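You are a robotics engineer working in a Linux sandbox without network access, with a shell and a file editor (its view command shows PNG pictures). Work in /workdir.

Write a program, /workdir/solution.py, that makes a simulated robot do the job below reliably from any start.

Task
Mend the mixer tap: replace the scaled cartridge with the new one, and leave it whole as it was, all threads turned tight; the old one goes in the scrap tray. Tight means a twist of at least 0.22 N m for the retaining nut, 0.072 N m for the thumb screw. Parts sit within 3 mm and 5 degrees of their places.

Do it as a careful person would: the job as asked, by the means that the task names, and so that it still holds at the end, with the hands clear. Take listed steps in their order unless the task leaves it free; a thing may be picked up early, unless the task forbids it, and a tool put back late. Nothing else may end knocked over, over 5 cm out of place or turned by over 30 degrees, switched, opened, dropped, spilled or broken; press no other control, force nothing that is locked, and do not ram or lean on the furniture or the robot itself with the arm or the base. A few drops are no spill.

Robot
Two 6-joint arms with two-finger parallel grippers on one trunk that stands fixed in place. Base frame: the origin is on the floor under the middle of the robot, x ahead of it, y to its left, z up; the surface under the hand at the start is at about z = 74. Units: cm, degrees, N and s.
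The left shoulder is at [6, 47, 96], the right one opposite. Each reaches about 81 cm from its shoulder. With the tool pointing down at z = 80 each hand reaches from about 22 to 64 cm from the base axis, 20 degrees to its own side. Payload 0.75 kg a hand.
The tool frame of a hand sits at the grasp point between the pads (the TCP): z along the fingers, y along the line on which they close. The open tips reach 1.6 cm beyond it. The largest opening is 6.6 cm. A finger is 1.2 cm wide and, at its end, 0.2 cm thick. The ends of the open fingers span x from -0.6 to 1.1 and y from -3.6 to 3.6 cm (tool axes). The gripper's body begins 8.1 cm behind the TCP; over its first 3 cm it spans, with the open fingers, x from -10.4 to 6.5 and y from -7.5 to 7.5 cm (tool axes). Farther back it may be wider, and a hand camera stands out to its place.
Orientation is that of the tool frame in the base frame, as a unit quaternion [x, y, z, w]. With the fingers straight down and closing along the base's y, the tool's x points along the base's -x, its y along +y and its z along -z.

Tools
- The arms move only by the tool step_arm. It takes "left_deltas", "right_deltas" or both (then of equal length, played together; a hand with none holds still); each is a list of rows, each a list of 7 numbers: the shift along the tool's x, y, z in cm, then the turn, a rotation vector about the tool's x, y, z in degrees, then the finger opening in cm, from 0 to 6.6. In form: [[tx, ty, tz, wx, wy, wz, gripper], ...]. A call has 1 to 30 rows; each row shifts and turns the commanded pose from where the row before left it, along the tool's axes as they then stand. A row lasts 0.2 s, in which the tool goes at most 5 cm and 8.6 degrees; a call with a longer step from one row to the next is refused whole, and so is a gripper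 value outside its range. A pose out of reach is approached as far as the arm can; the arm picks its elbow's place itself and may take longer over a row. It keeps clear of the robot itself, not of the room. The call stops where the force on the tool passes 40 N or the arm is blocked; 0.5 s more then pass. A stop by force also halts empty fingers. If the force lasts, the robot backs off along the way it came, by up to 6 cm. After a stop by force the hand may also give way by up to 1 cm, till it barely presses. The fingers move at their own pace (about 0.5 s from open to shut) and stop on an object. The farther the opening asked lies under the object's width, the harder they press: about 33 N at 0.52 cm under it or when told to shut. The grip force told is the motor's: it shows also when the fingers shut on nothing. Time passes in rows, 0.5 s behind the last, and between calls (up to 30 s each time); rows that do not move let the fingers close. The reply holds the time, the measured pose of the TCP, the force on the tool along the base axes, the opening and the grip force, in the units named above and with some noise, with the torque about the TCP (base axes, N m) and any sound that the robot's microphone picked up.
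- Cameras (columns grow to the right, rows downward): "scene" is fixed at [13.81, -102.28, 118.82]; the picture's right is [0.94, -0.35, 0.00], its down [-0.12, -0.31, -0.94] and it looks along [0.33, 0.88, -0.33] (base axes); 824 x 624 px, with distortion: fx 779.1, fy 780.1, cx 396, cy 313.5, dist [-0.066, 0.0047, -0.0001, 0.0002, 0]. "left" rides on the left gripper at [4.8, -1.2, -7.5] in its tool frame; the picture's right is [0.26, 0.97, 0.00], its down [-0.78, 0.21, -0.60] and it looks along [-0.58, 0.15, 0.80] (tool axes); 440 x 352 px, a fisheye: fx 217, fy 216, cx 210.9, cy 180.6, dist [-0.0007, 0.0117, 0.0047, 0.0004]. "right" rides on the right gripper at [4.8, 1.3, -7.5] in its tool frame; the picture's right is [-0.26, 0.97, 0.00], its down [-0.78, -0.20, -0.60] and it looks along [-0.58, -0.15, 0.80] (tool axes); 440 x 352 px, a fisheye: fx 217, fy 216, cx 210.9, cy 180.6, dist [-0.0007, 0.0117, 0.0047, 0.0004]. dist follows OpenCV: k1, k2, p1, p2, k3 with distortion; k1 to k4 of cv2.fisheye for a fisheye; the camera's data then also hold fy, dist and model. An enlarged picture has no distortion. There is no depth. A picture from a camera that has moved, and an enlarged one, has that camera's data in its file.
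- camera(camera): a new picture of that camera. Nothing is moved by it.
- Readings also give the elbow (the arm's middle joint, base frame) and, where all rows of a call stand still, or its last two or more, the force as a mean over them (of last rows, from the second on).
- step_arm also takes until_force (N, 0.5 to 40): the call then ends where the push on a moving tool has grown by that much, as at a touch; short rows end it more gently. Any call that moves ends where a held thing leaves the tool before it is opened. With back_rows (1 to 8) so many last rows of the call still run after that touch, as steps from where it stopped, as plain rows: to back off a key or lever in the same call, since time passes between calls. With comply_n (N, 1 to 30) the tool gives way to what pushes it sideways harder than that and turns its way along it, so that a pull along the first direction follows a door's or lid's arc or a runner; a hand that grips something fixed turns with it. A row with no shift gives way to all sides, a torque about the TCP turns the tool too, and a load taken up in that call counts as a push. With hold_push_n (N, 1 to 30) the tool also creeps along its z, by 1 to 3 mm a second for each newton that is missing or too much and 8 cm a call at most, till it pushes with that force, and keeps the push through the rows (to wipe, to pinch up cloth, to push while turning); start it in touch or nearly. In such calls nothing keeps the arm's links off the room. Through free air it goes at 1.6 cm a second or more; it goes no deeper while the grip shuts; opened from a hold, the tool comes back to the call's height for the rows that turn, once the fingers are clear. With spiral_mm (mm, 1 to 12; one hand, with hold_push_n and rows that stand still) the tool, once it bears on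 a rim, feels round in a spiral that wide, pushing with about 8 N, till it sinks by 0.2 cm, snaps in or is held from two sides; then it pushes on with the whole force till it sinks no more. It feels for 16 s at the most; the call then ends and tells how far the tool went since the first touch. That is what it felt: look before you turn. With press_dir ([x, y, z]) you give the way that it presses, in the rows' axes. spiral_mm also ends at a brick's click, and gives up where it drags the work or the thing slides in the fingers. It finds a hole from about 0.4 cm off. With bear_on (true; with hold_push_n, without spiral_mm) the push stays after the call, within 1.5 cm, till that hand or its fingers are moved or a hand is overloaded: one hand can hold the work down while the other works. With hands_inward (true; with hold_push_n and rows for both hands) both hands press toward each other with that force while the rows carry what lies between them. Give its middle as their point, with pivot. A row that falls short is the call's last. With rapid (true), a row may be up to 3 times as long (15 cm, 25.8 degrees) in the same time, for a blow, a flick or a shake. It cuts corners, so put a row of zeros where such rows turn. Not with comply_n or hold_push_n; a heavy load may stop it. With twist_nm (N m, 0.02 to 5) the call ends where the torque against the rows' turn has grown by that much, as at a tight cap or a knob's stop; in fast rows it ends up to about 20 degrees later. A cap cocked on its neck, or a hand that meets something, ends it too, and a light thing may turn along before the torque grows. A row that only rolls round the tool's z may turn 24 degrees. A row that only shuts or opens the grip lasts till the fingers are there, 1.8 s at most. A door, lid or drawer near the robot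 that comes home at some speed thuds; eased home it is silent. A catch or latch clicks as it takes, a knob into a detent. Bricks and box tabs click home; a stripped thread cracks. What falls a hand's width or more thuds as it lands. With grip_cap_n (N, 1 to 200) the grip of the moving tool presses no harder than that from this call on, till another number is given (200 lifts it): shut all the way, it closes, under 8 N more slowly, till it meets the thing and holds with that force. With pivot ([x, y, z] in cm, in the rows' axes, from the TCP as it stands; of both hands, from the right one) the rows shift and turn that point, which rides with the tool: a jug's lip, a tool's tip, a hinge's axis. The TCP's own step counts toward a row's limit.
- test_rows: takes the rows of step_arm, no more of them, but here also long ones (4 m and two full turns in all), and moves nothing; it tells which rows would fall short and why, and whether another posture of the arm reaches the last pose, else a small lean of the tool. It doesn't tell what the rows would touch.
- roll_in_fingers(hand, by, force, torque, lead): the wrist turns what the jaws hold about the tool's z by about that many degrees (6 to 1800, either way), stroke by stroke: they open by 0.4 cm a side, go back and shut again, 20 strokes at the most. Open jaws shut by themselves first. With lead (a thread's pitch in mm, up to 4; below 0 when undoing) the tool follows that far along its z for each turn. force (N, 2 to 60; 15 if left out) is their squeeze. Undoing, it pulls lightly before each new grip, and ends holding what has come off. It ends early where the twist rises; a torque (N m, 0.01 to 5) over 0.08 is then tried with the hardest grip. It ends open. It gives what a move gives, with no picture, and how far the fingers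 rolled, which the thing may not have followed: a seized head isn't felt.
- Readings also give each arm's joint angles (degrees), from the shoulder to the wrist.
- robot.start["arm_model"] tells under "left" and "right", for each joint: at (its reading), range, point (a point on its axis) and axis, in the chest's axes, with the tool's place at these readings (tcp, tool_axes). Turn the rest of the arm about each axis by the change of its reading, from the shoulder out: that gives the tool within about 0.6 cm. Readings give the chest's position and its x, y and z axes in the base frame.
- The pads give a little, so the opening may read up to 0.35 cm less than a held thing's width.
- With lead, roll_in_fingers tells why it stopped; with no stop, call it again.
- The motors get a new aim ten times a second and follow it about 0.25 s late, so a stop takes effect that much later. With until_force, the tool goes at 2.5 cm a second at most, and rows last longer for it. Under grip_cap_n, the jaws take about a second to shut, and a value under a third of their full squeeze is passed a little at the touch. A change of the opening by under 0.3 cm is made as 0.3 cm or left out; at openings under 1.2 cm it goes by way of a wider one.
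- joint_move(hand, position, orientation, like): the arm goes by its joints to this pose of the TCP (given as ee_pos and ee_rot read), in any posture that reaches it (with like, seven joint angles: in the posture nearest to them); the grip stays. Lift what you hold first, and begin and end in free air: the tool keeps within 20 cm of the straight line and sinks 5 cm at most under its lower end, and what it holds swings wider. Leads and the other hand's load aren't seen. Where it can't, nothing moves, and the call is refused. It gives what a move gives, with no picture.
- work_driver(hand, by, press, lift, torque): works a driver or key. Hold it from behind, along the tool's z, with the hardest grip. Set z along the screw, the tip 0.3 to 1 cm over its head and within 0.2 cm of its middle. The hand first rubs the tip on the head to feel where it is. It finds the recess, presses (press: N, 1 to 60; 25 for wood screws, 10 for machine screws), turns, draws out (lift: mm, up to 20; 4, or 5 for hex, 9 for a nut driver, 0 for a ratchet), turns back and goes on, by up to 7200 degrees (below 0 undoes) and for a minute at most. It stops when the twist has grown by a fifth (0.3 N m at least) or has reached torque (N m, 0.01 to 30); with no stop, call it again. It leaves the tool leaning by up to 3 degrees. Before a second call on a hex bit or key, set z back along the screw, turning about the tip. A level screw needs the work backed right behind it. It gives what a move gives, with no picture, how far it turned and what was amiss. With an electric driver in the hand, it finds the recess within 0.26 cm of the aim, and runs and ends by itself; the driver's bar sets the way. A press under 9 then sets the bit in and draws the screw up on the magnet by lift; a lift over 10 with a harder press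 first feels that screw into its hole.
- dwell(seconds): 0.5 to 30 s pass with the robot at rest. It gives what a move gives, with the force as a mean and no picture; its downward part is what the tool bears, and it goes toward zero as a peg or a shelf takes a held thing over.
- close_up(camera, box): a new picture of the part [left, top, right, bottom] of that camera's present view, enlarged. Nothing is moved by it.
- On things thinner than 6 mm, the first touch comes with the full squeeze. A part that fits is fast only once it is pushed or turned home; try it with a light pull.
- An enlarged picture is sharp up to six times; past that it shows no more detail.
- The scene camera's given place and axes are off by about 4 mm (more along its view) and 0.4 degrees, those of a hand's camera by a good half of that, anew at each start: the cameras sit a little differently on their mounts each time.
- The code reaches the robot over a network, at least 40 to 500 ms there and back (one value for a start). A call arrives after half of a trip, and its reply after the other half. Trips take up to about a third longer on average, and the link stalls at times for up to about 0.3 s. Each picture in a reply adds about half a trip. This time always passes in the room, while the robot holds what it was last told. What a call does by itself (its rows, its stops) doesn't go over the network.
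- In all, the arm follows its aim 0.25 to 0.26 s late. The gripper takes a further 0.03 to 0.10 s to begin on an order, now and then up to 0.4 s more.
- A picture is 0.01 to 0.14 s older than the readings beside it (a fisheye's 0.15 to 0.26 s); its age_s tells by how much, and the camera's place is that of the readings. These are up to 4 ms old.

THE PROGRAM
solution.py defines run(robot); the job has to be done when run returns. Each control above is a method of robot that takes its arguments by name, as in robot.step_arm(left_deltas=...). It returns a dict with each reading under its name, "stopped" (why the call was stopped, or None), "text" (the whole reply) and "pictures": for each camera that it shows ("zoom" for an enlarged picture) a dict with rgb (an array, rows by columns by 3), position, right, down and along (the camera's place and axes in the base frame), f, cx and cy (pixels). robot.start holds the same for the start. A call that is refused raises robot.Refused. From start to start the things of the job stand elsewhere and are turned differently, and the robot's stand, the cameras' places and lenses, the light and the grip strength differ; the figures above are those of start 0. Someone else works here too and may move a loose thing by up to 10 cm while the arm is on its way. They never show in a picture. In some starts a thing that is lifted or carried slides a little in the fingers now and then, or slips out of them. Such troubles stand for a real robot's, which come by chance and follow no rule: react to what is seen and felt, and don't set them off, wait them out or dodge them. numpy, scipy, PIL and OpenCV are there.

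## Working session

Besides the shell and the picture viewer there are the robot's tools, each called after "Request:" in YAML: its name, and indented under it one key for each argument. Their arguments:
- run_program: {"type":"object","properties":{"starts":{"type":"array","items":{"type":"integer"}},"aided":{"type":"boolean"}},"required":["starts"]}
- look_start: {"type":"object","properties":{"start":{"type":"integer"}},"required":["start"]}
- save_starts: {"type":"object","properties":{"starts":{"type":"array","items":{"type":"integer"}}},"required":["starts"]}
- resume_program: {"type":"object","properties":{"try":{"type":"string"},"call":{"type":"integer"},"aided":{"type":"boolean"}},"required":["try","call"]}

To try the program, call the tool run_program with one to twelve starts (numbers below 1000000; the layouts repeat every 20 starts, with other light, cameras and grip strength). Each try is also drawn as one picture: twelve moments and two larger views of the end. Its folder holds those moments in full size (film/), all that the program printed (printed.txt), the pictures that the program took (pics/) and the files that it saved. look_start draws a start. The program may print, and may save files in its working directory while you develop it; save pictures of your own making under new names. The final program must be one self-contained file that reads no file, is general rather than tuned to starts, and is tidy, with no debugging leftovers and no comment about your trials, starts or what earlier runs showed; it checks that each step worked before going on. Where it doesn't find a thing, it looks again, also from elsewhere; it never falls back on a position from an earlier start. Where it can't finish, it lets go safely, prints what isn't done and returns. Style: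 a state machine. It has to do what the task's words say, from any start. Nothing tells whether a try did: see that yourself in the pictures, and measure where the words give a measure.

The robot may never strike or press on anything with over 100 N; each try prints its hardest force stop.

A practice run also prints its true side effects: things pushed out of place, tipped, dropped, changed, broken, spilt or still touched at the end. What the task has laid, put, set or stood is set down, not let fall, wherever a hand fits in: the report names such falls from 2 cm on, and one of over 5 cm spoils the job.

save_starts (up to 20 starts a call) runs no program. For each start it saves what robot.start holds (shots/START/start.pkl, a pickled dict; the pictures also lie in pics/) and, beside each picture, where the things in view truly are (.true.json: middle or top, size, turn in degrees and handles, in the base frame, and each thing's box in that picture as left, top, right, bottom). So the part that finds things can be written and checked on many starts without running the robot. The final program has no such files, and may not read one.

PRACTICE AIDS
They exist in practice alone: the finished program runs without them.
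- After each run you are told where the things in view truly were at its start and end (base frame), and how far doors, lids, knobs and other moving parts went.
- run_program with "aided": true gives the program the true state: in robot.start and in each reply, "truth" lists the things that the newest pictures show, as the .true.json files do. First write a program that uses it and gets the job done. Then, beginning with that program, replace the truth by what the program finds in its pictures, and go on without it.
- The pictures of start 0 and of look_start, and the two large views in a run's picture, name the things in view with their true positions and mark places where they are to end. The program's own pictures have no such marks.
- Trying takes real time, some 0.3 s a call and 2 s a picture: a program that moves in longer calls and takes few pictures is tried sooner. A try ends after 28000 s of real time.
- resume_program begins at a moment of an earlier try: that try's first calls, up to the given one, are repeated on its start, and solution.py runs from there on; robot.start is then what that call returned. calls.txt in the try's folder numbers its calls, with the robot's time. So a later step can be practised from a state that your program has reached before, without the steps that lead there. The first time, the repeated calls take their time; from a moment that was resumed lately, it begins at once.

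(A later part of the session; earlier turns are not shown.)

```bash
cd /workdir/runs; for s in 9 11; do echo "--- $s"; grep -E "  T |  t |snug|roll" 025_start$s/log.txt | cut -c1-150; done
```

```text
--- 9
[56 126s]   T first q6 154.7 Tz -0.02 p [ 38.44 -14.48  93.11] yaw -160.0 [38.0, -13.7, 91.5] 0 {}
[58 128s]   T undo q6 153.5 Tz -0.11 p [ 38.44 -14.48  93.11] yaw -159.0 [38.0, -13.7, 91.5] 0 {}
[59 130s]   t undo q6 151.0 Tz -0.03
[61 132s]   T undo q6 149.2 Tz -0.06 p [ 38.43 -14.48  93.12] yaw -154.0 [38.0, -13.7, 91.5] 0 {}
[62 134s]   t undo q6 147.0 Tz 0.0
[64 135s]   T undo q6 145.6 Tz -0.05 p [ 38.45 -14.48  93.12] yaw -151.0 [38.0, -13.7, 91.5] 0 {}
[65 137s]   t undo q6 142.9 Tz 0.02
[67 138s]   T undo q6 141.3 Tz 0.01 p [ 38.44 -14.48  93.11] yaw -147.0 [38.0, -13.7, 91.5] 0 {}
[68 140s]   t undo q6 139.0 Tz -0.05
[70 142s]   T undo q6 136.8 Tz 0.0 p [ 38.43 -14.49  93.12] yaw -142.0 [38.0, -13.7, 91.5] 0 {}
[71 143s]   t undo q6 135.0 Tz -0.02
[73 145s]   T undo q6 133.2 Tz -0.05 p [ 38.43 -14.49  93.11] yaw -138.0 [38.0, -13.7, 91.5] 0 {}
[74 147s]   t undo q6 131.0 Tz -0.01
[75 150s]   roll -292.95 -> p[ 38.51 -14.53  93.17] F[0.5 2.4 4. ] Tz -0.02 q6 -161.7 w 1.4 32.6  
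[77 155s]   roll 323.96 -> p[ 38.5  -14.57  93.12] F[ 1.7 -0.1  1.2] Tz 0.01 q6 161.4 w 3.1 0.0  
[81 162s]   roll -323.88 -> p[ 38.45 -14.54  93.59] F[5.6 5.1 0.5] Tz 0.02 q6 -161.5 w 1.4 33.1  
[83 166s]   roll 323.55 -> p[ 38.39 -14.49  93.67] F[ 3.9  3.9 -1.3] Tz 0.05 q6 160.9 w 3.1 0.0  
[87 173s]   roll -323.33 -> p[ 38.48 -14.55  93.56] F[-3.  -1.9  3.8] Tz -0.01 q6 -161.2 w 1.4 33.7  
[89 178s]   roll 323.71 -> p[ 38.44 -14.6   93.3 ] F[-1.2 -1.7  1. ] Tz 0.0 q6 161.5 w 3.1 0.1  
[92 183s]   roll -323.91 -> p[ 38.44 -14.55  93.56] F[2.6 2.5 0.4] Tz -0.01 q6 -161.5 w 1.4 32.9  
[94 188s]   roll 323.87 -> p[ 38.41 -14.48  93.67] F[ 1.9  2.4 -2.1] Tz 0.0 q6 161.2 w 3.1 0.0  
[96 193s]   roll -323.72 -> p[ 38.46 -14.58  93.74] F[ 2.6  3.4 -0.1] Tz 0.0 q6 -161.5 w 1.4 33.4  
[98 197s]   roll 323.82 -> p[ 38.48 -14.51  93.81] F[ 2.   1.5 -0.7] Tz 0.01 q6 161.6 w 3.1 0.1  
[101 203s]   roll -323.78 -> p[ 38.43 -14.55  93.74] F[3.1 2.4 3.8] Tz 0.01 q6 -161.3 w 1.4 32.6  
[128 242s]   roll 161.68 11 -> p[ 38.54 -14.32  93.63] F[-4.8 -4.6  6.7] Tz 0.01 q6 162.1 w 1.4 33.7  
[131 247s]   roll -324.09 -> p[ 38.39 -14.46  93.35] F[ 4.6  3.1 -0.6] Tz 0.0 q6 -161.7 w 3.1 0.1  
[136 261s]   roll 324.22 11 -> p[ 38.47 -14.41  93.61] F[ 5.7  5.6 -0.2] Tz 0.03 q6 161.7 w 1.4 32.8  
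[138 266s]   roll -324.3 -> p[ 38.48 -14.5   93.68] F[ 0.9  0.8 -1.5] Tz 0.01 q6 -161.6 w 3.1 0.0  
[145 279s]   roll 323.86 11 -> p[ 38.48 -14.44  93.72] F[0.2 0.2 0.5] Tz 0.02 q6 161.7 w 1.4 33.0  
[147 284s]   roll -324.0 -> p[ 38.51 -14.48  93.79] F[ 0.6  0.4 -2.4] Tz 0.0 q6 -161.8 w 3.1 0.1  
[155 302s]   roll 324.05 11 -> p[ 38.46 -14.5   93.26] F[ 1.   2.2 -0.1] Tz 0.01 q6 161.5 w 1.43 33.3  
[157 306s]   roll -323.93 -> p[ 38.43 -14.54  93.38] F[6.  4.9 0.2] Tz 0.01 q6 -161.4 w 3.01 0.0  
[166 322s]   roll 324.36 11 -> p[ 38.5  -14.39  93.37] F[-4.6 -3.8  1.4] Tz 0.08 q6 161.5 w 1.43 33.5  
[168 326s]   roll -324.38 -> p[ 38.5  -14.42  93.15] F[-3.6 -3.6 -0.8] Tz -0.04 q6 -161.6 w 3.01 0.0  
[173 332s]   roll 324.16 11 -> p[ 38.59 -14.37  93.38] F[3.2 4.5 2.8] Tz -0.05 q6 -151.3 w 1.43 32.6 stopped in row 3 (right hand): the torque grew by
[174 332s]   T snug q6 -151.3 Tz -0.05 p [ 38.59 -14.37  93.38] yaw 154.0 [38.0, -13.7, 91.5] 0 {}
[176 334s]   roll 1.18 -> p[ 38.58 -14.43  93.4 ] F[-2.9 -2.5 -1.3] Tz 0.03 q6 -151.4 w 3.01 0.0  
[179 336s]   T regripped q6 -151.3 Tz 0.0 p [ 38.57 -14.4   93.37] yaw 154.0 [38.0, -13.7, 91.5] 0 {}
[181 338s]   T tight q6 -149.0 Tz 0.14 p [ 38.57 -14.4   93.37] yaw 152.0 [38.0, -13.7, 91.5] 0 {}
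[182 340s]   t tight q6 -146.2 Tz 0.07
[183 341s]   t tight q6 -143.2 Tz 0.13
[185 343s]   T tight q6 -140.5 Tz 0.12 p [ 38.55 -14.39  93.39] yaw 146.0 [38.0, -13.7, 91.5] 0 {}
[186 344s]   t tight q6 -137.3 Tz 0.13
[187 346s]   t tight q6 -134.4 Tz 0.11
[189 348s]   T tight q6 -130.9 Tz 0.14 p [ 38.51 -14.4   93.39] yaw 144.0 [38.0, -13.7, 91.5] 0 {}
[190 349s]   t tight q6 -128.0 Tz 0.1
[191 351s]   t tight q6 -124.9 Tz 0.14
[193 352s]   T tight q6 -122.3 Tz 0.14 p [ 38.52 -14.41  93.39] yaw 143.0 [38.0, -13.7, 91.5] 0 {}
[194 354s]   t tight q6 -119.5 Tz 0.18
[195 356s]   t tight q6 -116.1 Tz 0.16
[197 357s]   T tight q6 -113.2 Tz 0.12 p [ 38.48 -14.4   93.39] yaw 141.0 [38.0, -13.7, 91.5] 0 {}
[198 359s]   t tight q6 -110.2 Tz 0.05
[199 361s]   t tight q6 -107.1 Tz 0.12
[201 362s]   T tight q6 -104.2 Tz 0.12 p [ 38.46 -14.39  93.39] yaw 140.0 [38.0, -13.7, 91.5] 0 {}
[202 364s]   t tight q6 -101.4 Tz 0.11
[203 366s]   t tight q6 -98.2 Tz 0.13
[205 367s]   T tight q6 -95.5 Tz 0.15 p [ 38.47 -14.39  93.39] yaw 139.0 [38.0, -13.7, 91.5] 0 {}
[206 369s]   t tight q6 -92.2 Tz 0.13
[207 370s]   t tight q6 -89.4 Tz 0.06
[209 372s]   T tight q6 -85.9 Tz 0.13 p [ 38.45 -14.34  93.39] yaw 138.0 [38.0, -13.7, 91.5] 0 {}
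[210 374s]   t tight q6 -83.1 Tz 0.14
[211 375s]   t tight q6 -80.5 Tz 0.15
[213 377s]   T tight q6 -77.3 Tz 0.18 p [ 38.41 -14.3   93.4 ] yaw 137.0 [38.0, -13.7, 91.5] 0 {}
[214 378s]   t tight q6 -74.2 Tz 0.16
[215 380s]   t tight q6 -71.1 Tz 0.16
[217 382s]   T tight q6 -68.2 Tz 0.11 p [ 38.43 -14.28  93.4 ] yaw 136.0 [38.0, -13.7, 91.5] 0 {}
[218 383s]   t tight q6 -65.2 Tz 0.17
[219 385s]   t tight q6 -62.6 Tz 0.13
[221 387s]   roll -1.4 -> p[ 38.43 -14.32  93.4 ] F[1.6 1.4 0.3] Tz -0.07 q6 -61.9 w 3.01 0.0  
[224 389s]   T regripped q6 -62.4 Tz 0.01 p [ 38.47 -14.32  93.41] yaw 136.0 [38.0, -13.7, 91.5] 0 {}
[226 391s]   T undo2 q6 -63.7 Tz -0.11 p [ 38.46 -14.32  93.4 ] yaw 136.0 [38.0, -13.7, 91.5] 0 {}
[227 393s]   t undo2 q6 -65.4 Tz -0.13
[229 394s]   T undo2 q6 -67.3 Tz -0.2 p [ 38.45 -14.32  93.41] yaw 137.0 [38.0, -13.7, 91.5] 0 {}
[230 396s]   t undo2 q6 -69.6 Tz -0.11
[232 398s]   T undo2 q6 -71.3 Tz -0.1 p [ 38.46 -14.33  93.4 ] yaw 138.0 [38.0, -13.7, 91.5] 0 {}
[233 400s]   t undo2 q6 -73.7 Tz -0.14
[235 401s]   T undo2 q6 -75.5 Tz -0.12 p [ 38.45 -14.32  93.39] yaw 139.0 [38.0, -13.7, 91.5] 0 {}
[236 403s]   t undo2 q6 -77.8 Tz -0.19
[238 404s]   T undo2 q6 -80.0 Tz -0.07 p [ 38.45 -14.34  93.39] yaw 140.0 [38.0, -13.7, 91.5] 0 {}
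[239 406s]   t undo2 q6 -81.7 Tz -0.08
[241 408s]   T undo2 q6 -83.5 Tz -0.09 p [ 38.45 -14.35  93.39] yaw 141.0 [38.0, -13.7, 91.5] 0 {}
[242 410s]   t undo2 q6 -85.5 Tz -0.15
[244 411s]   T undo2 q6 -87.4 Tz -0.2 p [ 38.44 -14.37  93.39] yaw 142.0 [38.0, -13.7, 91.5] 0 {}
[245 413s]   t undo2 q6 -89.4 Tz -0.16
[247 414s]   T undo2 q6 -91.6 Tz -0.14 p [ 38.45 -14.35  93.41] yaw 143.0 [38.0, -13.7, 91.5] 0 {}
[248 416s]   t undo2 q6 -93.3 Tz -0.1
[250 418s]   T tight2 q6 -92.4 Tz 0.13 p [ 38.45 -14.35  93.41] yaw 144.0 [38.0, -13.7, 91.5] 0 {}
[251 420s]   t tight2 q6 -89.4 Tz 0.14
[252 421s]   t tight2 q6 -86.6 Tz 0.12
[254 423s]   T tight2 q6 -83.8 Tz 0.16 p [ 38.45 -14.35  93.41] yaw 143.0 [38.0, -13.7, 91.5] 0 {}
[255 424s]   t tight2 q6 -80.7 Tz 0.17
[256 426s]   t tight2 q6 -77.7 Tz 0.18
[258 427s]   T tight2 q6 -74.5 Tz 0.16 p [ 38.46 -14.34  93.42] yaw 142.0 [38.0, -13.7, 91.5] 0 {}
[259 429s]   t tight2 q6 -71.2 Tz 0.11
[260 431s]   t tight2 q6 -68.5 Tz 0.14
[262 432s]   T tight2 q6 -65.5 Tz 0.15 p [ 38.46 -14.33  93.42] yaw 141.0 [38.0, -13.7, 91.5] 0 {}
[263 434s]   t tight2 q6 -62.6 Tz 0.15
[264 436s]   t tight2 q6 -59.6 Tz 0.15
[266 437s]   T tight2 q6 -56.5 Tz 0.15 p [ 38.48 -14.32  93.42] yaw 139.0 [38.0, -13.7, 91.5] 0 {}
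[267 439s]   t tight2 q6 -53.7 Tz 0.12
[268 440s]   t tight2 q6 -50.4 Tz 0.08
[270 442s]   T tight2 q6 -47.4 Tz 0.17 p [ 38.48 -14.33  93.42] yaw 139.0 [38.0, -13.7, 91.5] 0 {}
--- 11
[88 177s]   T first q6 154.6 Tz 0.02 p [ 40.5  -19.81  93.34] yaw -88.0 [40.2, -19.8, 91.5] 0 {}
[90 179s]   T undo q6 153.0 Tz -0.06 p [ 40.51 -19.82  93.33] yaw -87.0 [40.2, -19.8, 91.5] 0 {}
[91 182s]   t undo q6 151.1 Tz -0.06
[93 183s]   T undo q6 148.9 Tz -0.05 p [ 40.5  -19.83  93.33] yaw -83.0 [40.2, -19.8, 91.5] 0 {}
[94 185s]   t undo q6 147.0 Tz -0.07
[96 187s]   T undo q6 145.0 Tz -0.05 p [ 40.5  -19.83  93.33] yaw -79.0 [40.2, -19.8, 91.5] 0 {}
[97 189s]   t undo q6 143.1 Tz -0.07
[99 191s]   T undo q6 141.1 Tz -0.05 p [ 40.5  -19.83  93.34] yaw -75.0 [40.2, -19.8, 91.5] 0 {}
[100 193s]   t undo q6 139.0 Tz -0.07
[102 195s]   T undo q6 137.1 Tz -0.03 p [ 40.5  -19.83  93.34] yaw -71.0 [40.2, -19.8, 91.5] 0 {}
[103 197s]   t undo q6 134.9 Tz -0.05
[105 198s]   T undo q6 133.1 Tz -0.02 p [ 40.5  -19.84  93.34] yaw -67.0 [40.2, -19.8, 91.5] 0 {}
[106 201s]   t undo q6 131.3 Tz -0.05
[107 204s]   roll -293.27 -> p[ 40.49 -19.83  93.42] F[ 4.5  3.2 -0.5] Tz -0.04 q6 -162.1 w 1.41 32.4  
[109 210s]   roll 324.29 -> p[ 40.36 -19.83  93.36] F[ 1.3  1.3 -2.5] Tz 0.03 q6 161.0 w 3.02 0.1  
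[112 216s]   roll -323.28 -> p[ 40.65 -19.77  93.46] F[-5.3 -4.2  0.8] Tz 0.03 q6 -161.2 w 1.41 33.0  
[114 221s]   roll 323.36 -> p[ 40.77 -19.57  93.42] F[2.4 2.2 2.9] Tz -0.01 q6 161.3 w 3.02 0.0  
[120 231s]   roll -323.56 -> p[ 40.61 -19.79  93.53] F[-2.8 -2.4  1.4] Tz -0.02 q6 -161.3 w 1.41 32.5  
[122 237s]   roll 323.45 -> p[ 40.67 -19.71  93.56] F[-3.7 -3.1 -1.2] Tz -0.03 q6 161.2 w 3.02 0.0  
[125 243s]   roll -323.55 -> p[ 40.52 -19.83  93.56] F[ 4.8  3.  -0.6] Tz -0.01 q6 -161.7 w 1.41 32.9  
[127 249s]   roll 323.67 -> p[ 40.3  -19.85  93.55] F[ 1.1  1.4 -2.1] Tz -0.01 q6 161.5 w 3.02 0.1  
[130 255s]   roll -323.67 -> p[ 40.63 -19.77  93.66] F[-1.7 -1.5  4.2] Tz -0.02 q6 -161.6 w 1.41 32.6  
[132 260s]   roll 323.6 -> p[ 40.71 -19.65  93.66] F[0.  0.2 0.7] Tz 0.03 q6 161.1 w 3.02 0.1  
[135 267s]   roll -323.31 -> p[ 40.43 -19.8   93.73] F[ 4.4  3.  -0.8] Tz 0.02 q6 -161.6 w 1.41 34.0  
[157 304s]   roll 160.97 11 -> p[ 40.49 -20.21  93.48] F[-2.3 -3.7 11.1] Tz 0.07 q6 161.7 w 1.41 32.4  
[160 311s]   roll -324.17 -> p[ 40.32 -19.66  93.31] F[ 6.8  4.7 -0.7] Tz 0.01 q6 -161.7 w 3.02 0.0  
[166 329s]   roll 324.27 11 -> p[ 40.48 -20.18  93.68] F[-0.3 -1.7  6.7] Tz 0.02 q6 161.9 w 1.41 33.8  
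[168 335s]   roll -323.84 -> p[ 40.51 -19.91  93.54] F[-3.1 -2.5 -0.4] Tz -0.03 q6 -161.4 w 3.02 0.0  
[173 349s]   roll 323.66 11 -> p[ 40.46 -20.2   93.58] F[-1.7 -0.9  2.7] Tz 0.06 q6 161.4 w 1.41 32.7  
[175 354s]   roll -323.69 -> p[ 40.57 -20.11  93.56] F[2.4 1.5 1.3] Tz 0.0 q6 -161.2 w 3.02 0.1  
[180 365s]   roll 323.25 11 -> p[ 40.53 -20.08  93.41] F[-2.2 -1.7 -0.1] Tz 0.03 q6 161.7 w 1.41 32.6  
[182 371s]   roll -323.91 -> p[ 40.53 -20.    93.4 ] F[-3.1 -2.2 -0.2] Tz 0.03 q6 -161.8 w 3.02 0.1  
[186 382s]   roll 323.77 11 -> p[ 40.44 -20.19  93.32] F[ 5.3  4.  -0.1] Tz 0.11 q6 161.0 w 1.41 33.0  
[188 386s]   roll -323.82 -> p[ 40.32 -20.15  93.37] F[-0.2 -0.6 -1.2] Tz -0.03 q6 -161.8 w 3.02 0.1  
[193 393s]   roll 324.01 11 -> p[ 40.43 -20.16  93.33] F[-0.1  0.2  0.3] Tz -0.13 q6 -158.4 w 1.41 33.1 stopped in row 2 (right hand): the torque grew
[194 393s]   T snug q6 -158.4 Tz -0.13 p [ 40.43 -20.16  93.33] yaw -134.0 [40.2, -19.8, 91.5] 0 {}
[196 396s]   roll 0.47 -> p[ 40.43 -20.17  93.33] F[ 0.3 -0.2 -0.3] Tz -0.01 q6 -158.9 w 3.02 0.1  
[199 398s]   T regripped q6 -158.7 Tz -0.03 p [ 40.51 -20.12  93.43] yaw -134.0 [40.2, -19.8, 91.5] 0 {}
[201 400s]   T tight q6 -156.1 Tz 0.12 p [ 40.51 -20.12  93.44] yaw -136.0 [40.2, -19.8, 91.5] 0 {}
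[202 402s]   t tight q6 -153.6 Tz 0.09
[203 404s]   t tight q6 -150.6 Tz 0.14
[205 406s]   T tight q6 -147.7 Tz 0.2 p [ 40.54 -20.12  93.45] yaw -142.0 [40.2, -19.8, 91.5] 0 {}
[206 408s]   t tight q6 -144.5 Tz 0.1
[207 410s]   t tight q6 -141.6 Tz 0.13
[209 411s]   T tight q6 -138.2 Tz 0.03 p [ 40.58 -20.12  93.45] yaw -143.0 [40.2, -19.8, 91.5] 0 {}
[210 414s]   t tight q6 -135.5 Tz 0.12
[211 415s]   t tight q6 -132.9 Tz 0.16
[213 417s]   T tight q6 -130.0 Tz 0.14 p [ 40.64 -20.16  93.45] yaw -144.0 [40.2, -19.8, 91.5] 0 {}
[214 419s]   t tight q6 -127.2 Tz 0.18
[215 421s]   t tight q6 -124.0 Tz 0.18
[217 422s]   T tight q6 -120.8 Tz 0.11 p [ 40.66 -20.2   93.47] yaw -146.0 [40.2, -19.8, 91.5] 0 {}
[218 424s]   t tight q6 -117.2 Tz 0.09
[219 426s]   t tight q6 -114.7 Tz 0.12
[221 428s]   T tight q6 -111.4 Tz 0.08 p [ 40.7  -20.25  93.48] yaw -146.0 [40.2, -19.8, 91.5] 0 {}
[222 430s]   t tight q6 -108.9 Tz 0.14
[223 432s]   t tight q6 -105.6 Tz 0.12
[225 433s]   T tight q6 -102.5 Tz 0.1 p [ 40.75 -20.33  93.46] yaw -147.0 [40.2, -19.8, 91.5] 0 {}
[226 435s]   t tight q6 -99.7 Tz 0.08
[227 437s]   t tight q6 -96.5 Tz 0.13
[229 439s]   T tight q6 -93.2 Tz -0.01 p [ 41.22 -20.93  93.52] yaw -148.0 [40.2, -19.8, 91.5] 0 {}
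[230 441s]   t tight q6 -90.1 Tz 0.01
[231 443s]   t tight q6 -87.3 Tz 0.01
[233 444s]   T tight q6 -84.4 Tz 0.03 p [ 41.21 -20.95  93.52] yaw -148.0 [40.2, -19.8, 91.5] 0 {}
[234 446s]   t tight q6 -81.4 Tz 0.02
[235 448s]   t tight q6 -78.4 Tz 0.03
[237 450s]   T tight q6 -75.1 Tz -0.02 p [ 41.22 -20.96  93.52] yaw -148.0 [40.2, -19.8, 91.5] 0 {}
[238 452s]   t tight q6 -72.2 Tz -0.02
[239 454s]   t tight q6 -69.4 Tz 0.01
[242 457s]   roll -0.12 -> p[ 40.38 -20.2   93.28] F[1.9 0.6 0.4] Tz 0.04 q6 -69.3 w 3.0 0.1  
[248 464s]   T regripped q6 -69.2 Tz -0.02 p [ 40.5  -20.1   93.35] yaw -148.0 [40.2, -19.8, 91.5] 0 {}
[250 466s]   T undo2 q6 -70.4 Tz -0.13 p [ 40.5  -20.11  93.35] yaw -147.0 [40.2, -19.8, 91.5] 0 {}
[251 468s]   t undo2 q6 -72.1 Tz -0.1
[253 470s]   T undo2 q6 -74.5 Tz -0.08 p [ 40.5  -20.15  93.36] yaw -147.0 [40.2, -19.8, 91.5] 0 {}
[254 472s]   t undo2 q6 -76.4 Tz -0.13
[256 473s]   T undo2 q6 -78.5 Tz -0.19 p [ 40.51 -20.19  93.36] yaw -146.0 [40.2, -19.8, 91.5] 0 {}
[257 476s]   t undo2 q6 -80.3 Tz -0.17
[259 477s]   T undo2 q6 -82.3 Tz -0.13 p [ 40.53 -20.21  93.36] yaw -145.0 [40.2, -19.8, 91.5] 0 {}
[260 479s]   t undo2 q6 -84.1 Tz -0.15
[262 481s]   T undo2 q6 -86.0 Tz -0.14 p [ 40.54 -20.21  93.36] yaw -141.0 [40.2, -19.8, 91.5] 0 {}
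[263 483s]   t undo2 q6 -88.4 Tz -0.08
[265 485s]   T undo2 q6 -90.4 Tz -0.13 p [ 40.55 -20.2   93.36] yaw -137.0 [40.2, -19.8, 91.5] 0 {}
[266 487s]   t undo2 q6 -92.6 Tz -0.11
[268 489s]   T undo2 q6 -95.0 Tz -0.1 p [ 40.55 -20.2   93.37] yaw -132.0 [40.2, -19.8, 91.5] 0 {}
[269 491s]   t undo2 q6 -96.4 Tz -0.12
[271 493s]   T undo2 q6 -98.7 Tz -0.03 p [ 40.55 -20.19  93.37] yaw -129.0 [40.2, -19.8, 91.5] 0 {}
[272 495s]   t undo2 q6 -100.5 Tz -0.06
[274 497s]   T tight2 q6 -99.0 Tz 0.08 p [ 40.57 -20.21  93.37] yaw -128.0 [40.2, -19.8, 91.5] 0 {}
[275 499s]   t tight2 q6 -96.1 Tz 0.1
[276 500s]   t tight2 q6 -93.0 Tz 0.12
[278 502s]   T tight2 q6 -90.3 Tz 0.13 p [ 40.54 -20.19  93.37] yaw -134.0 [40.2, -19.8, 91.5] 0 {}
[279 504s]   t tight2 q6 -87.0 Tz 0.09
[280 506s]   t tight2 q6 -84.1 Tz 0.13
[282 508s]   T tight2 q6 -81.0 Tz 0.11 p [ 40.51 -20.14  93.37] yaw -139.0 [40.2, -19.8, 91.5] 0 {}
[283 510s]   t tight2 q6 -78.3 Tz 0.13
[284 512s]   t tight2 q6 -75.2 Tz 0.13
[286 513s]   T tight2 q6 -72.6 Tz 0.17 p [ 40.45 -20.11  93.38] yaw -143.0 [40.2, -19.8, 91.5] 0 {}
[287 516s]   t tight2 q6 -68.9 Tz 0.08
[288 517s]   t tight2 q6 -66.3 Tz 0.1
[290 519s]   T tight2 q6 -63.2 Tz 0.13 p [ 40.45 -20.14  93.39] yaw -143.0 [40.2, -19.8, 91.5] 0 {}
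[291 521s]   t tight2 q6 -60.0 Tz 0.14
[292 523s]   t tight2 q6 -57.5 Tz 0.16
[294 524s]   T tight2 q6 -54.6 Tz 0.15 p [ 40.49 -20.16  93.38] yaw -145.0 [40.2, -19.8, 91.5] 0 {}
```

```bash
cd /workdir/runs; for s in 22 13 14 5 7 2; do echo "--- $s"; grep -E "  T " 025_start$s/log.txt | awk '{for(i=1;i<=NF;i++){if($i=="yaw")y=$(i+1); if($i=="Tz")t=$(i+1); if($i=="q6")q=$(i+1)}; printf "%s q%s T%s y%s | ", $4,q,t,y} END{print ""}' | sed 's/\.0 |/ |/g'; done
```

```text
--- 22
first q151.7 T0.02 y-97 | undo q150.3 T-0.03 y-96 | undo q146.1 T-0.02 y-92 | undo q142.1 T-0.02 y-88 | undo q138.2 T-0.01 y-84 | undo q133.9 T-0.05 y-80 | undo q130.1 T-0.06 y-76 | snug q155.2 T-0.09 y-129 | snug q8.3 T-0.1 y-128 | regripped q8.0 T0.05 y-128 | tight q10.0 T0.08 y-130 | tight q19.0 T0.15 y-136 | tight q27.8 T0.12 y-140 | tight q37.2 T0.12 y-141 | tight q47.3 T0.03 y-141 | tight q56.3 T-0.02 y-141 | tight q64.8 T0.0 y-141 | tight q74.1 T0.02 y-141 | tight q83.0 T0.03 y-141 | tight q92.0 T-0.01 y-141 | regripped q98.5 T-0.02 y-141 | undo2 q97.2 T-0.06 y-141 | undo2 q93.1 T-0.13 y-140 | undo2 q89.1 T-0.12 y-138 | undo2 q85.1 T-0.09 y-134 | undo2 q81.0 T-0.09 y-130 | undo2 q76.7 T-0.1 y-126 | undo2 q72.9 T-0.08 y-123 | undo2 q68.7 T-0.02 y-119 | tight2 q68.6 T0.04 y-118 | tight2 q77.4 T0.06 y-127 | tight2 q86.5 T0.1 y-136 | tight2 q95.3 T0.13 y-142 | tight2 q104.3 T0.19 y-145 | tight2 q113.6 T0.1 y-147 | 
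--- 13
first q154.7 T0.04 y-161 | undo q153.3 T-0.07 y-160 | undo q149.4 T-0.05 y-156 | undo q145.3 T-0.05 y-152 | undo q141.2 T-0.05 y-148 | undo q137.3 T-0.05 y-144 | undo q133.4 T-0.04 y-140 | snug q-158.1 T-0.1 y153 | regripped q-158.4 T0.02 y153 | tight q-156.1 T0.14 y151 | tight q-147.6 T0.13 y144 | tight q-138.3 T0.12 y142 | tight q-129.3 T0.12 y141 | tight q-120.2 T0.14 y139 | tight q-111.3 T0.1 y139 | tight q-102.7 T0.15 y137 | tight q-93.5 T0.1 y136 | tight q-84.7 T0.15 y135 | tight q-75.2 T0.1 y134 | regripped q-69.7 T-0.04 y134 | undo2 q-70.4 T-0.11 y134 | undo2 q-74.7 T-0.13 y135 | undo2 q-78.6 T-0.1 y136 | undo2 q-82.8 T-0.13 y138 | undo2 q-87.0 T-0.08 y138 | undo2 q-90.9 T-0.08 y139 | undo2 q-94.8 T-0.09 y140 | undo2 q-98.7 T-0.11 y141 | tight2 q-99.6 T0.09 y143 | tight2 q-90.8 T0.14 y141 | tight2 q-81.3 T0.08 y140 | tight2 q-72.7 T0.08 y139 | tight2 q-63.8 T0.09 y138 | tight2 q-54.6 T0.08 y137 | 
--- 14
first q154.7 T-0.01 y-136 | undo q153.1 T-0.04 y-134 | undo q149.0 T-0.05 y-130 | undo q144.8 T-0.04 y-126 | undo q140.5 T-0.04 y-122 | undo q136.7 T-0.03 y-119 | undo q133.0 T-0.01 y-115 | snug q-158.3 T-0.09 y175 | regripped q-158.9 T0.03 y175 | tight q-157.1 T0.11 y173 | tight q-148.3 T0.09 y169 | tight q-139.1 T0.1 y166 | tight q-130.4 T0.11 y164 | tight q-121.1 T0.13 y163 | tight q-112.2 T0.11 y162 | tight q-103.2 T0.16 y161 | tight q-93.7 T0.12 y160 | tight q-85.0 T0.15 y159 | tight q-75.7 T0.14 y158 | regripped q-69.9 T0.03 y157 | undo2 q-71.1 T-0.11 y157 | undo2 q-74.7 T-0.14 y159 | undo2 q-79.0 T-0.13 y160 | undo2 q-82.9 T-0.13 y161 | undo2 q-87.1 T-0.13 y162 | undo2 q-91.1 T-0.15 y163 | undo2 q-95.1 T-0.13 y164 | undo2 q-99.0 T-0.15 y166 | tight2 q-99.7 T0.13 y167 | tight2 q-90.9 T0.13 y166 | tight2 q-81.6 T0.12 y164 | tight2 q-72.8 T0.14 y163 |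 tight2 q-63.9 T0.15 y162 | tight2 q-54.8 T0.14 y161 | 
--- 5
first q156.0 T-0.02 y-175 | undo q155.1 T-0.08 y-174 | undo q150.7 T-0.05 y-169 | undo q146.8 T-0.03 y-165 | undo q142.9 T0.0 y-162 | undo q139.0 T-0.06 y-158 | undo q134.6 T-0.04 y-153 | snug q-156.2 T-0.09 y142 | regripped q-156.2 T-0.01 y143 | tight q-154.2 T0.04 y141 | tight q-145.0 T0.09 y134 | tight q-136.0 T0.08 y132 | tight q-126.9 T0.08 y131 | tight q-117.9 T0.14 y129 | tight q-108.6 T0.13 y129 | tight q-100.3 T0.15 y127 | tight q-90.8 T0.11 y127 | tight q-82.2 T0.15 y126 | tight q-73.0 T0.14 y125 | regripped q-66.9 T0.02 y124 | undo2 q-67.8 T-0.12 y124 | undo2 q-71.7 T-0.13 y125 | undo2 q-76.0 T-0.13 y126 | undo2 q-79.8 T-0.13 y128 | undo2 q-84.2 T-0.06 y128 | undo2 q-88.4 T-0.1 y129 | undo2 q-92.0 T-0.09 y130 | undo2 q-96.1 T-0.12 y132 | tight2 q-96.8 T0.13 y134 | tight2 q-88.0 T0.14 y132 | tight2 q-78.4 T0.12 y131 | tight2 q-70.1 T0.11 y130 | tight2 q-60.5 T0.0 y129 | tight2 q-51.8 T0.04 y129 | 
--- 7
first q156.9 T0.05 y-153 | undo q155.1 T-0.04 y-152 | undo q151.1 T-0.01 y-148 | undo q147.0 T-0.06 y-144 | undo q143.1 T-0.02 y-140 | undo q139.2 T-0.02 y-136 | undo q135.1 T0.02 y-132 | snug q161.1 T-0.04 y167 | regripped q30.1 T-0.04 y167 | tight q32.4 T0.07 y165 | tight q41.1 T0.08 y157 | tight q49.9 T0.11 y152 | tight q58.9 T0.17 y150 | tight q67.8 T0.13 y149 | tight q76.6 T0.15 y147 | tight q85.8 T0.11 y146 | tight q94.8 T0.15 y145 | tight q104.2 T0.08 y144 | tight q112.6 T0.17 y144 | regripped q119.0 T-0.01 y143 | undo2 q117.4 T-0.08 y143 | undo2 q113.4 T-0.09 y144 | undo2 q109.9 T-0.13 y144 | undo2 q105.9 T-0.15 y145 | undo2 q101.9 T-0.17 y147 | undo2 q97.6 T-0.1 y148 | undo2 q93.7 T-0.08 y149 | undo2 q89.5 T-0.09 y150 | tight2 q88.7 T0.15 y150 | tight2 q98.2 T0.17 y148 | tight2 q106.6 T0.13 y148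 | tight2 q115.8 T0.13 y146 | tight2 q124.9 T0.1 y145 | tight2 q133.7 T0.13 y144 | 
--- 2
first q151.8 T-0.01 y-95 | undo q150.0 T-0.08 y-94 | undo q146.2 T-0.06 y-90 | undo q142.2 T-0.07 y-86 | undo q138.0 T-0.03 y-82 | undo q133.9 T-0.04 y-77 | undo q130.0 T-0.03 y-73 | snug q156.5 T-0.09 y-166 | 
```

```bash
cd /workdir/runs; grep -v "   fit \|   truth\|  T \|  t " 025_start2/log.txt | cut -c1-220 | head -110
```

```text
[0 0s] == STATE survey ['old', 'nut', 'dome', 'lever', 'screw', 'cover'] 92 MB 12:47:49
[1 5s] find_tap
[3 12s] == STATE calibrate ['old', 'nut', 'dome', 'lever', 'screw', 'cover'] 112 MB 12:48:16
[3 12s] calibrate
[16 48s] == STATE survey_trays ['old', 'nut', 'dome', 'lever', 'screw', 'cover'] 113 MB 12:49:09
[16 48s] hunt left scrap 22 102.0
[19 58s] find_tray
[19 58s] hunt right tray 22 98
[22 63s] == STATE resume ['old', 'nut', 'dome', 'lever', 'screw', 'cover'] 117 MB 12:50:12
[22 63s] == STATE take_off ['old', 'nut', 'dome', 'lever', 'screw', 'cover'] 117 MB 12:50:12
[22 63s] approach right cover -5.62
[31 87s]   settle 1.6 -> True [-0.   -0.   -0.   -3.77 -2.17  0.31] elbow 38
[32 88s]   ** right p[40.13 -0.02 93.72] F[ 8.3 10.5  1.3] Tz 0.0 q6 58.0 w 2.24 29.2  heard: pop
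[32 88s]   close_on right cover -> p[40.13 -0.02 93.72] F[ 8.3 10.5  1.3] Tz 0.0 q6 58.0 w 2.24 29.2  heard: pop
[35 91s]   creep 0.5 15 -> True p[40.13  0.   94.41] F[-0.9 -1.5 -4. ] Tz -0.01 q6 58.0 w 2.24 28.9  
[37 93s]   lift right cover 1.6 -> [-0.04 -0.06  2.03] [-0.07  0.06 -1.  ]
[37 93s] == STATE put_aside ['old', 'nut', 'dome', 'lever', 'screw'] 117 MB 12:50:46
[40 99s] set_down right cover
[43 107s]   settle 2.02 0.25 -> True [-0.02 -0.02 -0.12  0.02 -0.07 -0.08] elbow 117
[49 114s]   creep -1.8 3 -> False p[ 39.77 -30.17  76.3 ] F[-3.8 -1.5  5.8] Tz 0.0 q6 117.1 w 2.24 29.1  
[52 118s] == STATE resume ['old', 'nut', 'dome', 'lever', 'screw'] 117 MB 12:51:28
[52 118s] == STATE take_off ['old', 'nut', 'dome', 'lever', 'screw'] 117 MB 12:51:28
[52 118s] approach right screw -99.99
[64 136s]   settle 1.6 -> True [-0.03 -0.09  0.23 -2.19  3.71 -0.29] elbow 39
[65 137s]   close_on right screw -> p[40.13 -0.01 93.29] F[-1.9 -1.2 -4. ] Tz -0.01 q6 151.8 w 1.4 29.0  
[84 158s] unscrew right screw
[85 161s]   roll -290.15 -> p[40.18 -0.08 93.41] F[ -6.7 -10.5  -6.1] Tz -0.01 q6 -162.0 w 1.43 29.5  
[86 162s]   settle 1.6 0.35 -> True [ 0.07  0.08 -0.29  1.34  4.6  -0.05] elbow 38
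[87 166s]   roll 324.44 -> p[40.25 -0.02 93.66] F[-1.4 -1.1 -2.3] Tz 0.0 q6 161.4 w 3.02 0.0  
[93 172s]   settle 1.6 -> True [ 0.03  0.03 -0.22 -1.74  4.56  0.63] elbow 39
[94 173s]   close_on right screw -> p[40.21  0.02 93.64] F[-6.  -8.8 -2.9] Tz 0.04 q6 162.0 w 1.43 28.8  
[95 177s]   roll -323.99 -> p[40.25 -0.05 93.75] F[-3.4 -4.4 -0.2] Tz 0.0 q6 -161.6 w 1.43 28.9  
[97 179s]   settle 1.6 0.35 -> True [-0.03 -0.02 -0.04  1.19  4.43 -0.32] elbow 39
[98 183s]   roll 323.91 -> p[40.06  0.03 93.39] F[ -8.9 -11.8  -2. ] Tz 0.0 q6 161.5 w 3.02 0.0  
[100 185s]   settle 1.6 -> True [ 0.03 -0.02  0.02 -1.71  4.3   0.55] elbow 39
[101 186s]   close_on right screw -> p[40.22 -0.   93.46] F[ 7.8 11.1  0.3] Tz -0.02 q6 162.0 w 1.43 28.9  
[102 190s]   roll -323.95 -> p[40.54 -0.43 93.55] F[4.  5.  0.3] Tz -0.01 q6 -161.7 w 1.43 28.7  
[103 191s]   settle 1.6 0.35 -> True [-0.01  0.31 -0.06  1.17  4.54 -0.05] elbow 39
[104 194s]   roll 323.75 -> p[40.27 -0.24 93.56] F[10.1 14.3  2.1] Tz 0.01 q6 161.2 w 3.02 0.0  
[107 198s]   settle 1.6 -> True [ 0.07  0.05  0.07 -1.9   4.58  0.39] elbow 39
[108 199s]   close_on right screw -> p[40.59 -0.14 93.47] F[-4.1 -6.6 -0.4] Tz 0.01 q6 161.7 w 1.43 29.0  
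[109 202s]   roll -323.66 -> p[40.72 -0.3  93.39] F[-0.2 -1.   3.3] Tz -0.03 q6 -161.3 w 1.43 29.2  
[111 204s]   settle 1.6 0.35 -> True [-0.16 -0.13  0.32  0.94  4.12 -0.51] elbow 39
[112 208s]   roll 323.71 -> p[39.88  0.01 93.14] F[6.8 8.3 0.4] Tz 0.02 q6 161.5 w 3.02 0.1  
[115 212s]   settle 1.6 -> True [-0.03  0.    0.11 -1.72  4.29  0.64] elbow 39
[116 213s]   close_on right screw -> p[40.57 -0.18 93.51] F[3.6 2.4 0. ] Tz 0.0 q6 161.6 w 1.43 29.0  
[117 216s]   roll -323.62 -> p[40.68 -0.33 93.65] F[ 0.5  0.3 -0.4] Tz 0.01 q6 -161.8 w 1.43 28.6  
[118 217s]   settle 1.6 0.35 -> True [ 0.17  0.15 -0.05  1.17  4.9  -0.05] elbow 38
[119 221s]   roll 323.86 -> p[40.28  0.01 93.63] F[ 7.8 11.6  2.1] Tz 0.04 q6 161.5 w 3.02 0.0  
[121 223s]   settle 1.6 -> True [ 0.01 -0.01  0.   -1.92  4.43  0.34] elbow 39
[122 224s]   close_on right screw -> p[40.43 -0.03 94.06] F[ 1.2 -1.7  1.2] Tz -0.04 q6 161.9 w 1.43 29.0  
[123 226s]   ** right p[39.91  0.34 93.88] F[5.8 7.  2.7] Tz 0.02 q6 43.0 w 0.0 21.3 stopped in row 6 (right hand): the held thing left the tool; the commanded pose is now the measured one 
[123 226s]   roll -323.87 -> p[39.91  0.34 93.88] F[5.8 7.  2.7] Tz 0.02 q6 43.0 w 0.0 21.3 stopped in row 6 (right hand): the held thing left the tool; the commanded pose is now the measured one 
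[123 226s] !! SETBACK the right arm was stopped: stopped in row 6 (right hand): the held thing left the tool; the commanded pose is now the measured one | truth {'mixer body': ([38.0, -0.2, 80.7], -99.0, 0), 'new cartrid
[123 226s] == STATE recover ['old', 'nut', 'dome', 'lever', 'screw'] 117 MB 12:53:49
[128 232s]   creep 0.6 10 -> True p[39.85  0.39 94.7 ] F[ 9.6 13.6  1.7] Tz 0.03 q6 43.2 w 1.6 0.1  
[130 236s] == STATE resume ['old', 'nut', 'dome', 'lever', 'screw'] 117 MB 12:53:59
[130 236s] == STATE take_off ['old', 'nut', 'dome', 'lever', 'screw'] 117 MB 12:53:59
[130 236s] approach right screw -99.99
[138 250s]   settle 1.6 -> True [ 0.09 -0.01  0.08 -1.84  4.12  0.07] elbow 39
[139 251s]   close_on right screw -> p[40.29 -0.2  93.64] F[7.  6.8 0.1] Tz 0.02 q6 151.4 w 1.43 29.1  
[139 251s] unscrew right screw
[140 254s]   roll -313.39 -> p[40.37 -0.28 93.92] F[7.2 7.6 1.6] Tz 0.02 q6 -161.7 w 1.43 29.2  
[143 258s]   creep 0.5 6 -> True p[40.28 -0.27 94.38] F[ 8.5 10.7 -0.5] Tz 0.03 q6 -162.2 w 1.43 29.0  
[145 260s]   lift right screw 1.7 -> [-0.19  0.02  1.85] [ 0.07 -0.02 -1.  ]
[145 260s] == STATE put_aside ['old', 'nut', 'dome', 'lever'] 117 MB 12:54:30
[145 260s] == STATE fit ['old', 'nut', 'dome', 'lever'] 117 MB 12:54:30
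[145 260s] mount right screw tap 17.5 53.74 0.35
[157 280s]   settle 2.83 0.04 -> True [-0.01  0.04  0.06  0.21 -7.38 -0.15] elbow 38
[163 287s]   creep -1.01 5 2.83 -> False p[40.19 -0.5  93.65] F[ -6.9 -10.4  -1.2] Tz -0.01 q6 -2.3 w 1.43 29.3  
[163 287s] == STATE fasten ['old', 'nut', 'dome', 'lever', 'screw'] 117 MB 12:55:08
[163 287s] screw_in right screw
[165 294s]   roll 164.31 11 -> p[40.38 -0.15 93.6 ] F[4.9 5.3 1.7] Tz 0.01 q6 161.5 w 1.43 29.3  
[166 295s]   settle 1.6 0.35 -> True [-0.24 -0.13  0.19 -1.84  2.66  0.04] elbow 37
[167 298s]   roll -323.6 -> p[39.95 -0.5  92.98] F[-1.9 -2.  -0.4] Tz -0.03 q6 -161.2 w 3.02 0.0  
[173 305s]   settle 1.6 -> True [ 0.1   0.04 -0.25  1.57  4.39 -0.25] elbow 38
[174 306s]   close_on right screw -> p[40.43 -0.29 93.91] F[-0.2 -0.1 -0.9] Tz 0.0 q6 -161.9 w 1.43 28.1  
[176 317s]   roll 323.92 11 -> p[40.36 -0.23 93.85] F[-3.7 -6.3 -0.7] Tz 0.03 q6 161.4 w 1.43 29.0  
[177 318s]   settle 1.6 0.35 -> True [ 0.06  0.03 -0.25 -1.31  4.54  0.05] elbow 39
[178 322s]   roll -323.41 -> p[40.4  -0.2  94.01] F[-5.5 -8.9 -3.3] Tz -0.01 q6 -161.1 w 3.02 0.1  
[183 328s]   settle 1.6 -> True [-0.06  0.02  0.2   1.66  4.17 -0.47] elbow 40
[184 329s]   close_on right screw -> p[40.26 -0.39 93.5 ] F[ -8.1 -10.5   0.4] Tz -0.01 q6 -161.4 w 1.43 29.1  
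[186 337s]   roll 323.44 11 -> p[40.32 -0.4  93.39] F[4.5 4.3 6.4] Tz 0.01 q6 161.7 w 1.43 28.8  
[187 339s]   settle 1.6 0.35 -> True [-0.11  0.04  0.13 -1.16  3.94  0.04] elbow 39
[188 343s]   roll -323.68 -> p[40.43 -0.31 93.54] F[4.1 5.5 2.9] Tz 0.02 q6 -161.5 w 3.02 0.1  
[191 346s]   settle 1.6 -> True [-0.09 -0.04 -0.    1.61  4.28 -0.44] elbow 40
[192 347s]   close_on right screw -> p[40.28 -0.36 93.55] F[ 5.4  9.2 -0.6] Tz 0.03 q6 -161.7 w 1.43 28.5  
[194 359s]   roll 323.67 11 -> p[40.54 -0.67 93.61] F[ 6.1  8.5 -0.7] Tz 0.04 q6 161.3 w 1.43 29.3  
[197 364s]   settle 1.6 0.35 -> True [ 0.03  0.09  0.09 -1.32  4.4   0.45] elbow 40
[198 367s]   roll -324.08 -> p[40.39 -0.41 93.19] F[ -8.8 -11.   -1.8] Tz 0.01 q6 -161.9 w 3.02 0.0  
[200 369s]   settle 1.6 -> True [-0.08  0.01  0.02  1.73  4.2  -0.42] elbow 40
[201 370s]   close_on right screw -> p[40.5  -0.65 93.45] F[7.5 7.5 0.3] Tz 0.01 q6 -162.1 w 1.43 28.8  
[203 379s]   ** right p[40.54 -0.65 93.52] F[-1.2 -2.   0.3] Tz -0.09 q6 156.5 w 1.43 28.4 stopped in row 30 (right hand): the torque grew by the amount asked; the commanded pose is now the measured one 
[203 379s]   roll 324.14 11 -> p[40.54 -0.65 93.52] F[-1.2 -2.   0.3] Tz -0.09 q6 156.5 w 1.43 28.4 stopped in row 30 (right hand): the torque grew by the amount asked; the commanded pose is now the measured one 
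[206 382s]   settle 1.6 0.35 -> True [-0.22  0.27  0.39 -1.71  3.81 -0.2 ] elbow 40
[207 384s]   roll -125.71 -> p[39.01  0.33 93.03] F[-13.5 -13.3   2.9] Tz -0.21 q6 31.8 w 3.08 1.9  
[213 393s]   settle 1.6 -> True [ 0.03  0.03 -0.05 -2.1  -3.81 -0.65] elbow 39
[215 396s] !! SETBACK the fingers shut to 0.0 cm, which is not the screw | truth {'mixer body': ([42.6, -4.3, 80.7], -70.0, 0), 'new cartridge': ([48.0, -47.1, 77.7], -105.0, 0), 'mixer lever': ([41.3, -4.8, 90.7], -68.0
[215 396s] == STATE recover ['old', 'nut', 'dome', 'lever', 'screw'] 117 MB 12:57:21
[218 400s]   creep 0.6 10 -> True p[40.33 -0.34 93.94] F[ 4.1  6.5 -1.5] Tz 0.02 q6 30.4 w 4.59 0.1  
[220 403s] == STATE resume ['old', 'nut', 'dome', 'lever', 'screw'] 117 MB 12:57:28
[220 403s] == STATE fasten ['old', 'nut', 'dome', 'lever', 'screw'] 117 MB 12:57:28
[220 403s] approach right screw 53.7
[222 406s] !! SETBACK the tap is not where it was | truth {'mixer body': ([42.6, -4.3, 80.7], -70.0, 0), 'new cartridge': ([48.0, -47.1, 77.7], -105.0, 0), 'mixer lever': ([41.3, -4.8, 90.7], -68.0, 0), 'dome shroud': ([
[222 406s] == STATE recover ['old', 'nut', 'dome', 'lever', 'screw'] 117 MB 12:57:33
[224 410s] == STATE resume ['old', 'nut', 'dome', 'lever', 'screw'] 117 MB 12:57:36
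[224 410s] == STATE fasten ['old', 'nut', 'dome', 'lever', 'screw'] 117 MB 12:57:36
[224 410s] approach right screw 53.7
[226 412s] !! SETBACK the tap is not where it was | truth {'mixer body': ([42.6, -4.3, 80.7], -70.0, 0), 'new cartridge': ([48.0, -47.1, 77.7], -105.0, 0), 'mixer lever': ([41.3, -4.8, 90.7], -68.0, 0), 'dome shroud': ([
[226 412s] == STATE recover ['old', 'nut', 'dome', 'lever', 'screw'] 117 MB 12:57:41
```

```bash
cd /workdir/runs/025_start2; sed -n '200,216p' calls_log.txt | cut -c1-330; ls film pics | tail -40; grep "  T snug" log.txt
```

```text
200 369.3 step_arm {'right_deltas': (2, [-0.23, 0.06, -0.08, -0.1, -0.3, 0.01], 3.05)} -> [39.86, -1.04, 93.68] [10.8, 13.7, 1.1] [-0.13, 0.1, 0.0] 3.02 0.1 
201 370.4 step_arm {'right_deltas': (1, [0.0, 0.0, 0.0, 0.0, 0.0, 0.0], 0.0)} -> [40.11, -1.35, 93.69] [7.5, 7.5, 0.3] [-0.07, 0.07, 0.01] 1.43 28.8 
202 371.3 step_arm {'right_deltas': (1, [0.0, 0.0, 0.12, 0.0, 0.0, 0.0], 0.0)} -> [40.11, -1.35, 93.69] [8.2, 8.8, -0.9] [-0.13, 0.15, 0.03] 1.43 29.7 
203 379.2 step_arm {'right_deltas': (30, [0.0, 0.0, 0.0, 0.0, 0.0, 324.14], 0.0), 'twist_nm': 0.06} -> [40.15, -1.35, 93.76] [-1.2, -2.0, 0.3] [0.1, -0.02, -0.09] 1.43 28.4 ['stopped in row 30 (right hand): the torque grew by the amount asked; the commanded pose is now the measured one']
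204 379.2 camera {'camera': 'right'} -> 
205 380.6 step_arm {'right_deltas': (1, [0.0, 0.0, 0.0, 0.0, 0.0, 0.0], 3.05)} -> [40.14, -1.35, 93.75] [3.2, 3.7, 2.2] [-0.19, 0.12, -0.03] 3.02 0.1 
206 381.7 step_arm {'right_deltas': (2, [0.33, -0.3, 1.07, 0.27, -0.55, -0.42], 3.05)} -> [40.12, -1.25, 93.25] [-7.4, -10.9, -0.8] [-0.06, 0.12, 0.05] 3.02 0.1 
207 383.6 step_arm {'right_deltas': (6, [0.0, 0.0, 0.0, 0.0, 0.0, -125.71], 3.05)} -> [38.62, -0.38, 93.29] [-13.5, -13.3, 2.9] [0.05, -0.08, -0.21] 3.08 1.9 
208 385.0 step_arm {'right_deltas': (3, [-1.17, -1.21, -0.88, -0.13, -1.63, 0.14], 3.05)} -> [38.87, -0.56, 93.3] [-13.2, -8.3, 2.5] [-0.18, 0.21, -0.22] 3.11 2.0 
209 386.4 step_arm {'right_deltas': (3, [-0.85, -0.73, -1.11, -0.82, -1.57, 0.96], 3.05)} -> [39.8, -0.89, 93.58] [-12.1, -6.8, 2.3] [-0.16, 0.15, -0.24] 3.11 2.2 
210 387.7 step_arm {'right_deltas': (2, [-0.08, -0.12, -0.22, -0.09, -0.17, 0.15], 3.05)} -> [41.03, -1.79, 93.7] [-5.7, -5.1, 2.6] [-0.33, 0.38, -0.27] 3.14 2.4 
211 388.8 step_arm {'right_deltas': (2, [0.98, 1.24, 0.28, 0.2, 0.55, -1.56], 3.05)} -> [43.17, -3.33, 93.67] [9.9, 3.8, 4.6] [-0.26, 0.24, -0.13] 3.19 4.7 
212 391.4 step_arm {'right_deltas': (9, [2.29, 3.4, 0.9, -0.82, 2.31, -2.28], 3.05)} -> [37.9, 0.8, 94.01] [-3.7, -6.1, -1.0] [0.0, -0.06, 0.06] 3.02 0.1 
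213 393.4 step_arm {'right_deltas': (6, [-1.25, -2.73, 0.38, 1.6, 0.54, 3.19], 3.05)} -> [39.87, -0.97, 93.69] [4.3, 3.6, 3.0] [-0.14, 0.12, 0.03] 3.02 0.1 
214 394.5 step_arm {'right_deltas': (1, [0.0, 0.0, 0.0, 0.0, 0.0, 0.0], 0.0)} -> [39.91, -1.03, 93.62] [-6.4, -9.3, -2.1] [0.18, -0.11, 0.04] 0.0 21.2 
215 396.0 step_arm {'right_deltas': (1, [0.0, 0.0, 0.0, 0.0, 0.0, 0.0], 3.05)} -> [39.91, -1.03, 93.62] [0.1, 0.2, 0.3] [-0.05, 0.02, -0.04] 3.0 0.0 
216 397.2 step_arm {'right_deltas': (1, [0.0, 0.0, 0.0, 0.0, 0.0, 0.0], 4.6)} -> [39.91, -1.03, 93.62] [1.1, 1.0, 0.8] [0.0, 0.05, 0.0] 4.59 0.1 
073_zoom.json
073_zoom.png
083_right.json
083_right.png
086_right.json
086_right.png
089_right.json
089_right.png
092_right.json
092_right.png
096_right.json
096_right.png
099_right.json
099_right.png
103_right.json
103_right.png
159_zoom.json
159_zoom.png
160_zoom.json
160_zoom.png
162_zoom.json
162_zoom.png
173_zoom.json
173_zoom.png
176_zoom.json
176_zoom.png
177_zoom.json
177_zoom.png
178_zoom.json
178_zoom.png
180_zoom.json
180_zoom.png
239_right.json
239_right.png
258_zoom.json
258_zoom.png
262_zoom.json
262_zoom.png
269_zoom.json
269_zoom.png
[204 379s]   T snug q6 156.5 Tz -0.09 p [40.54 -0.65 93.52] yaw -166.0 [40.1, -0.8, 91.5] 0 {}
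```

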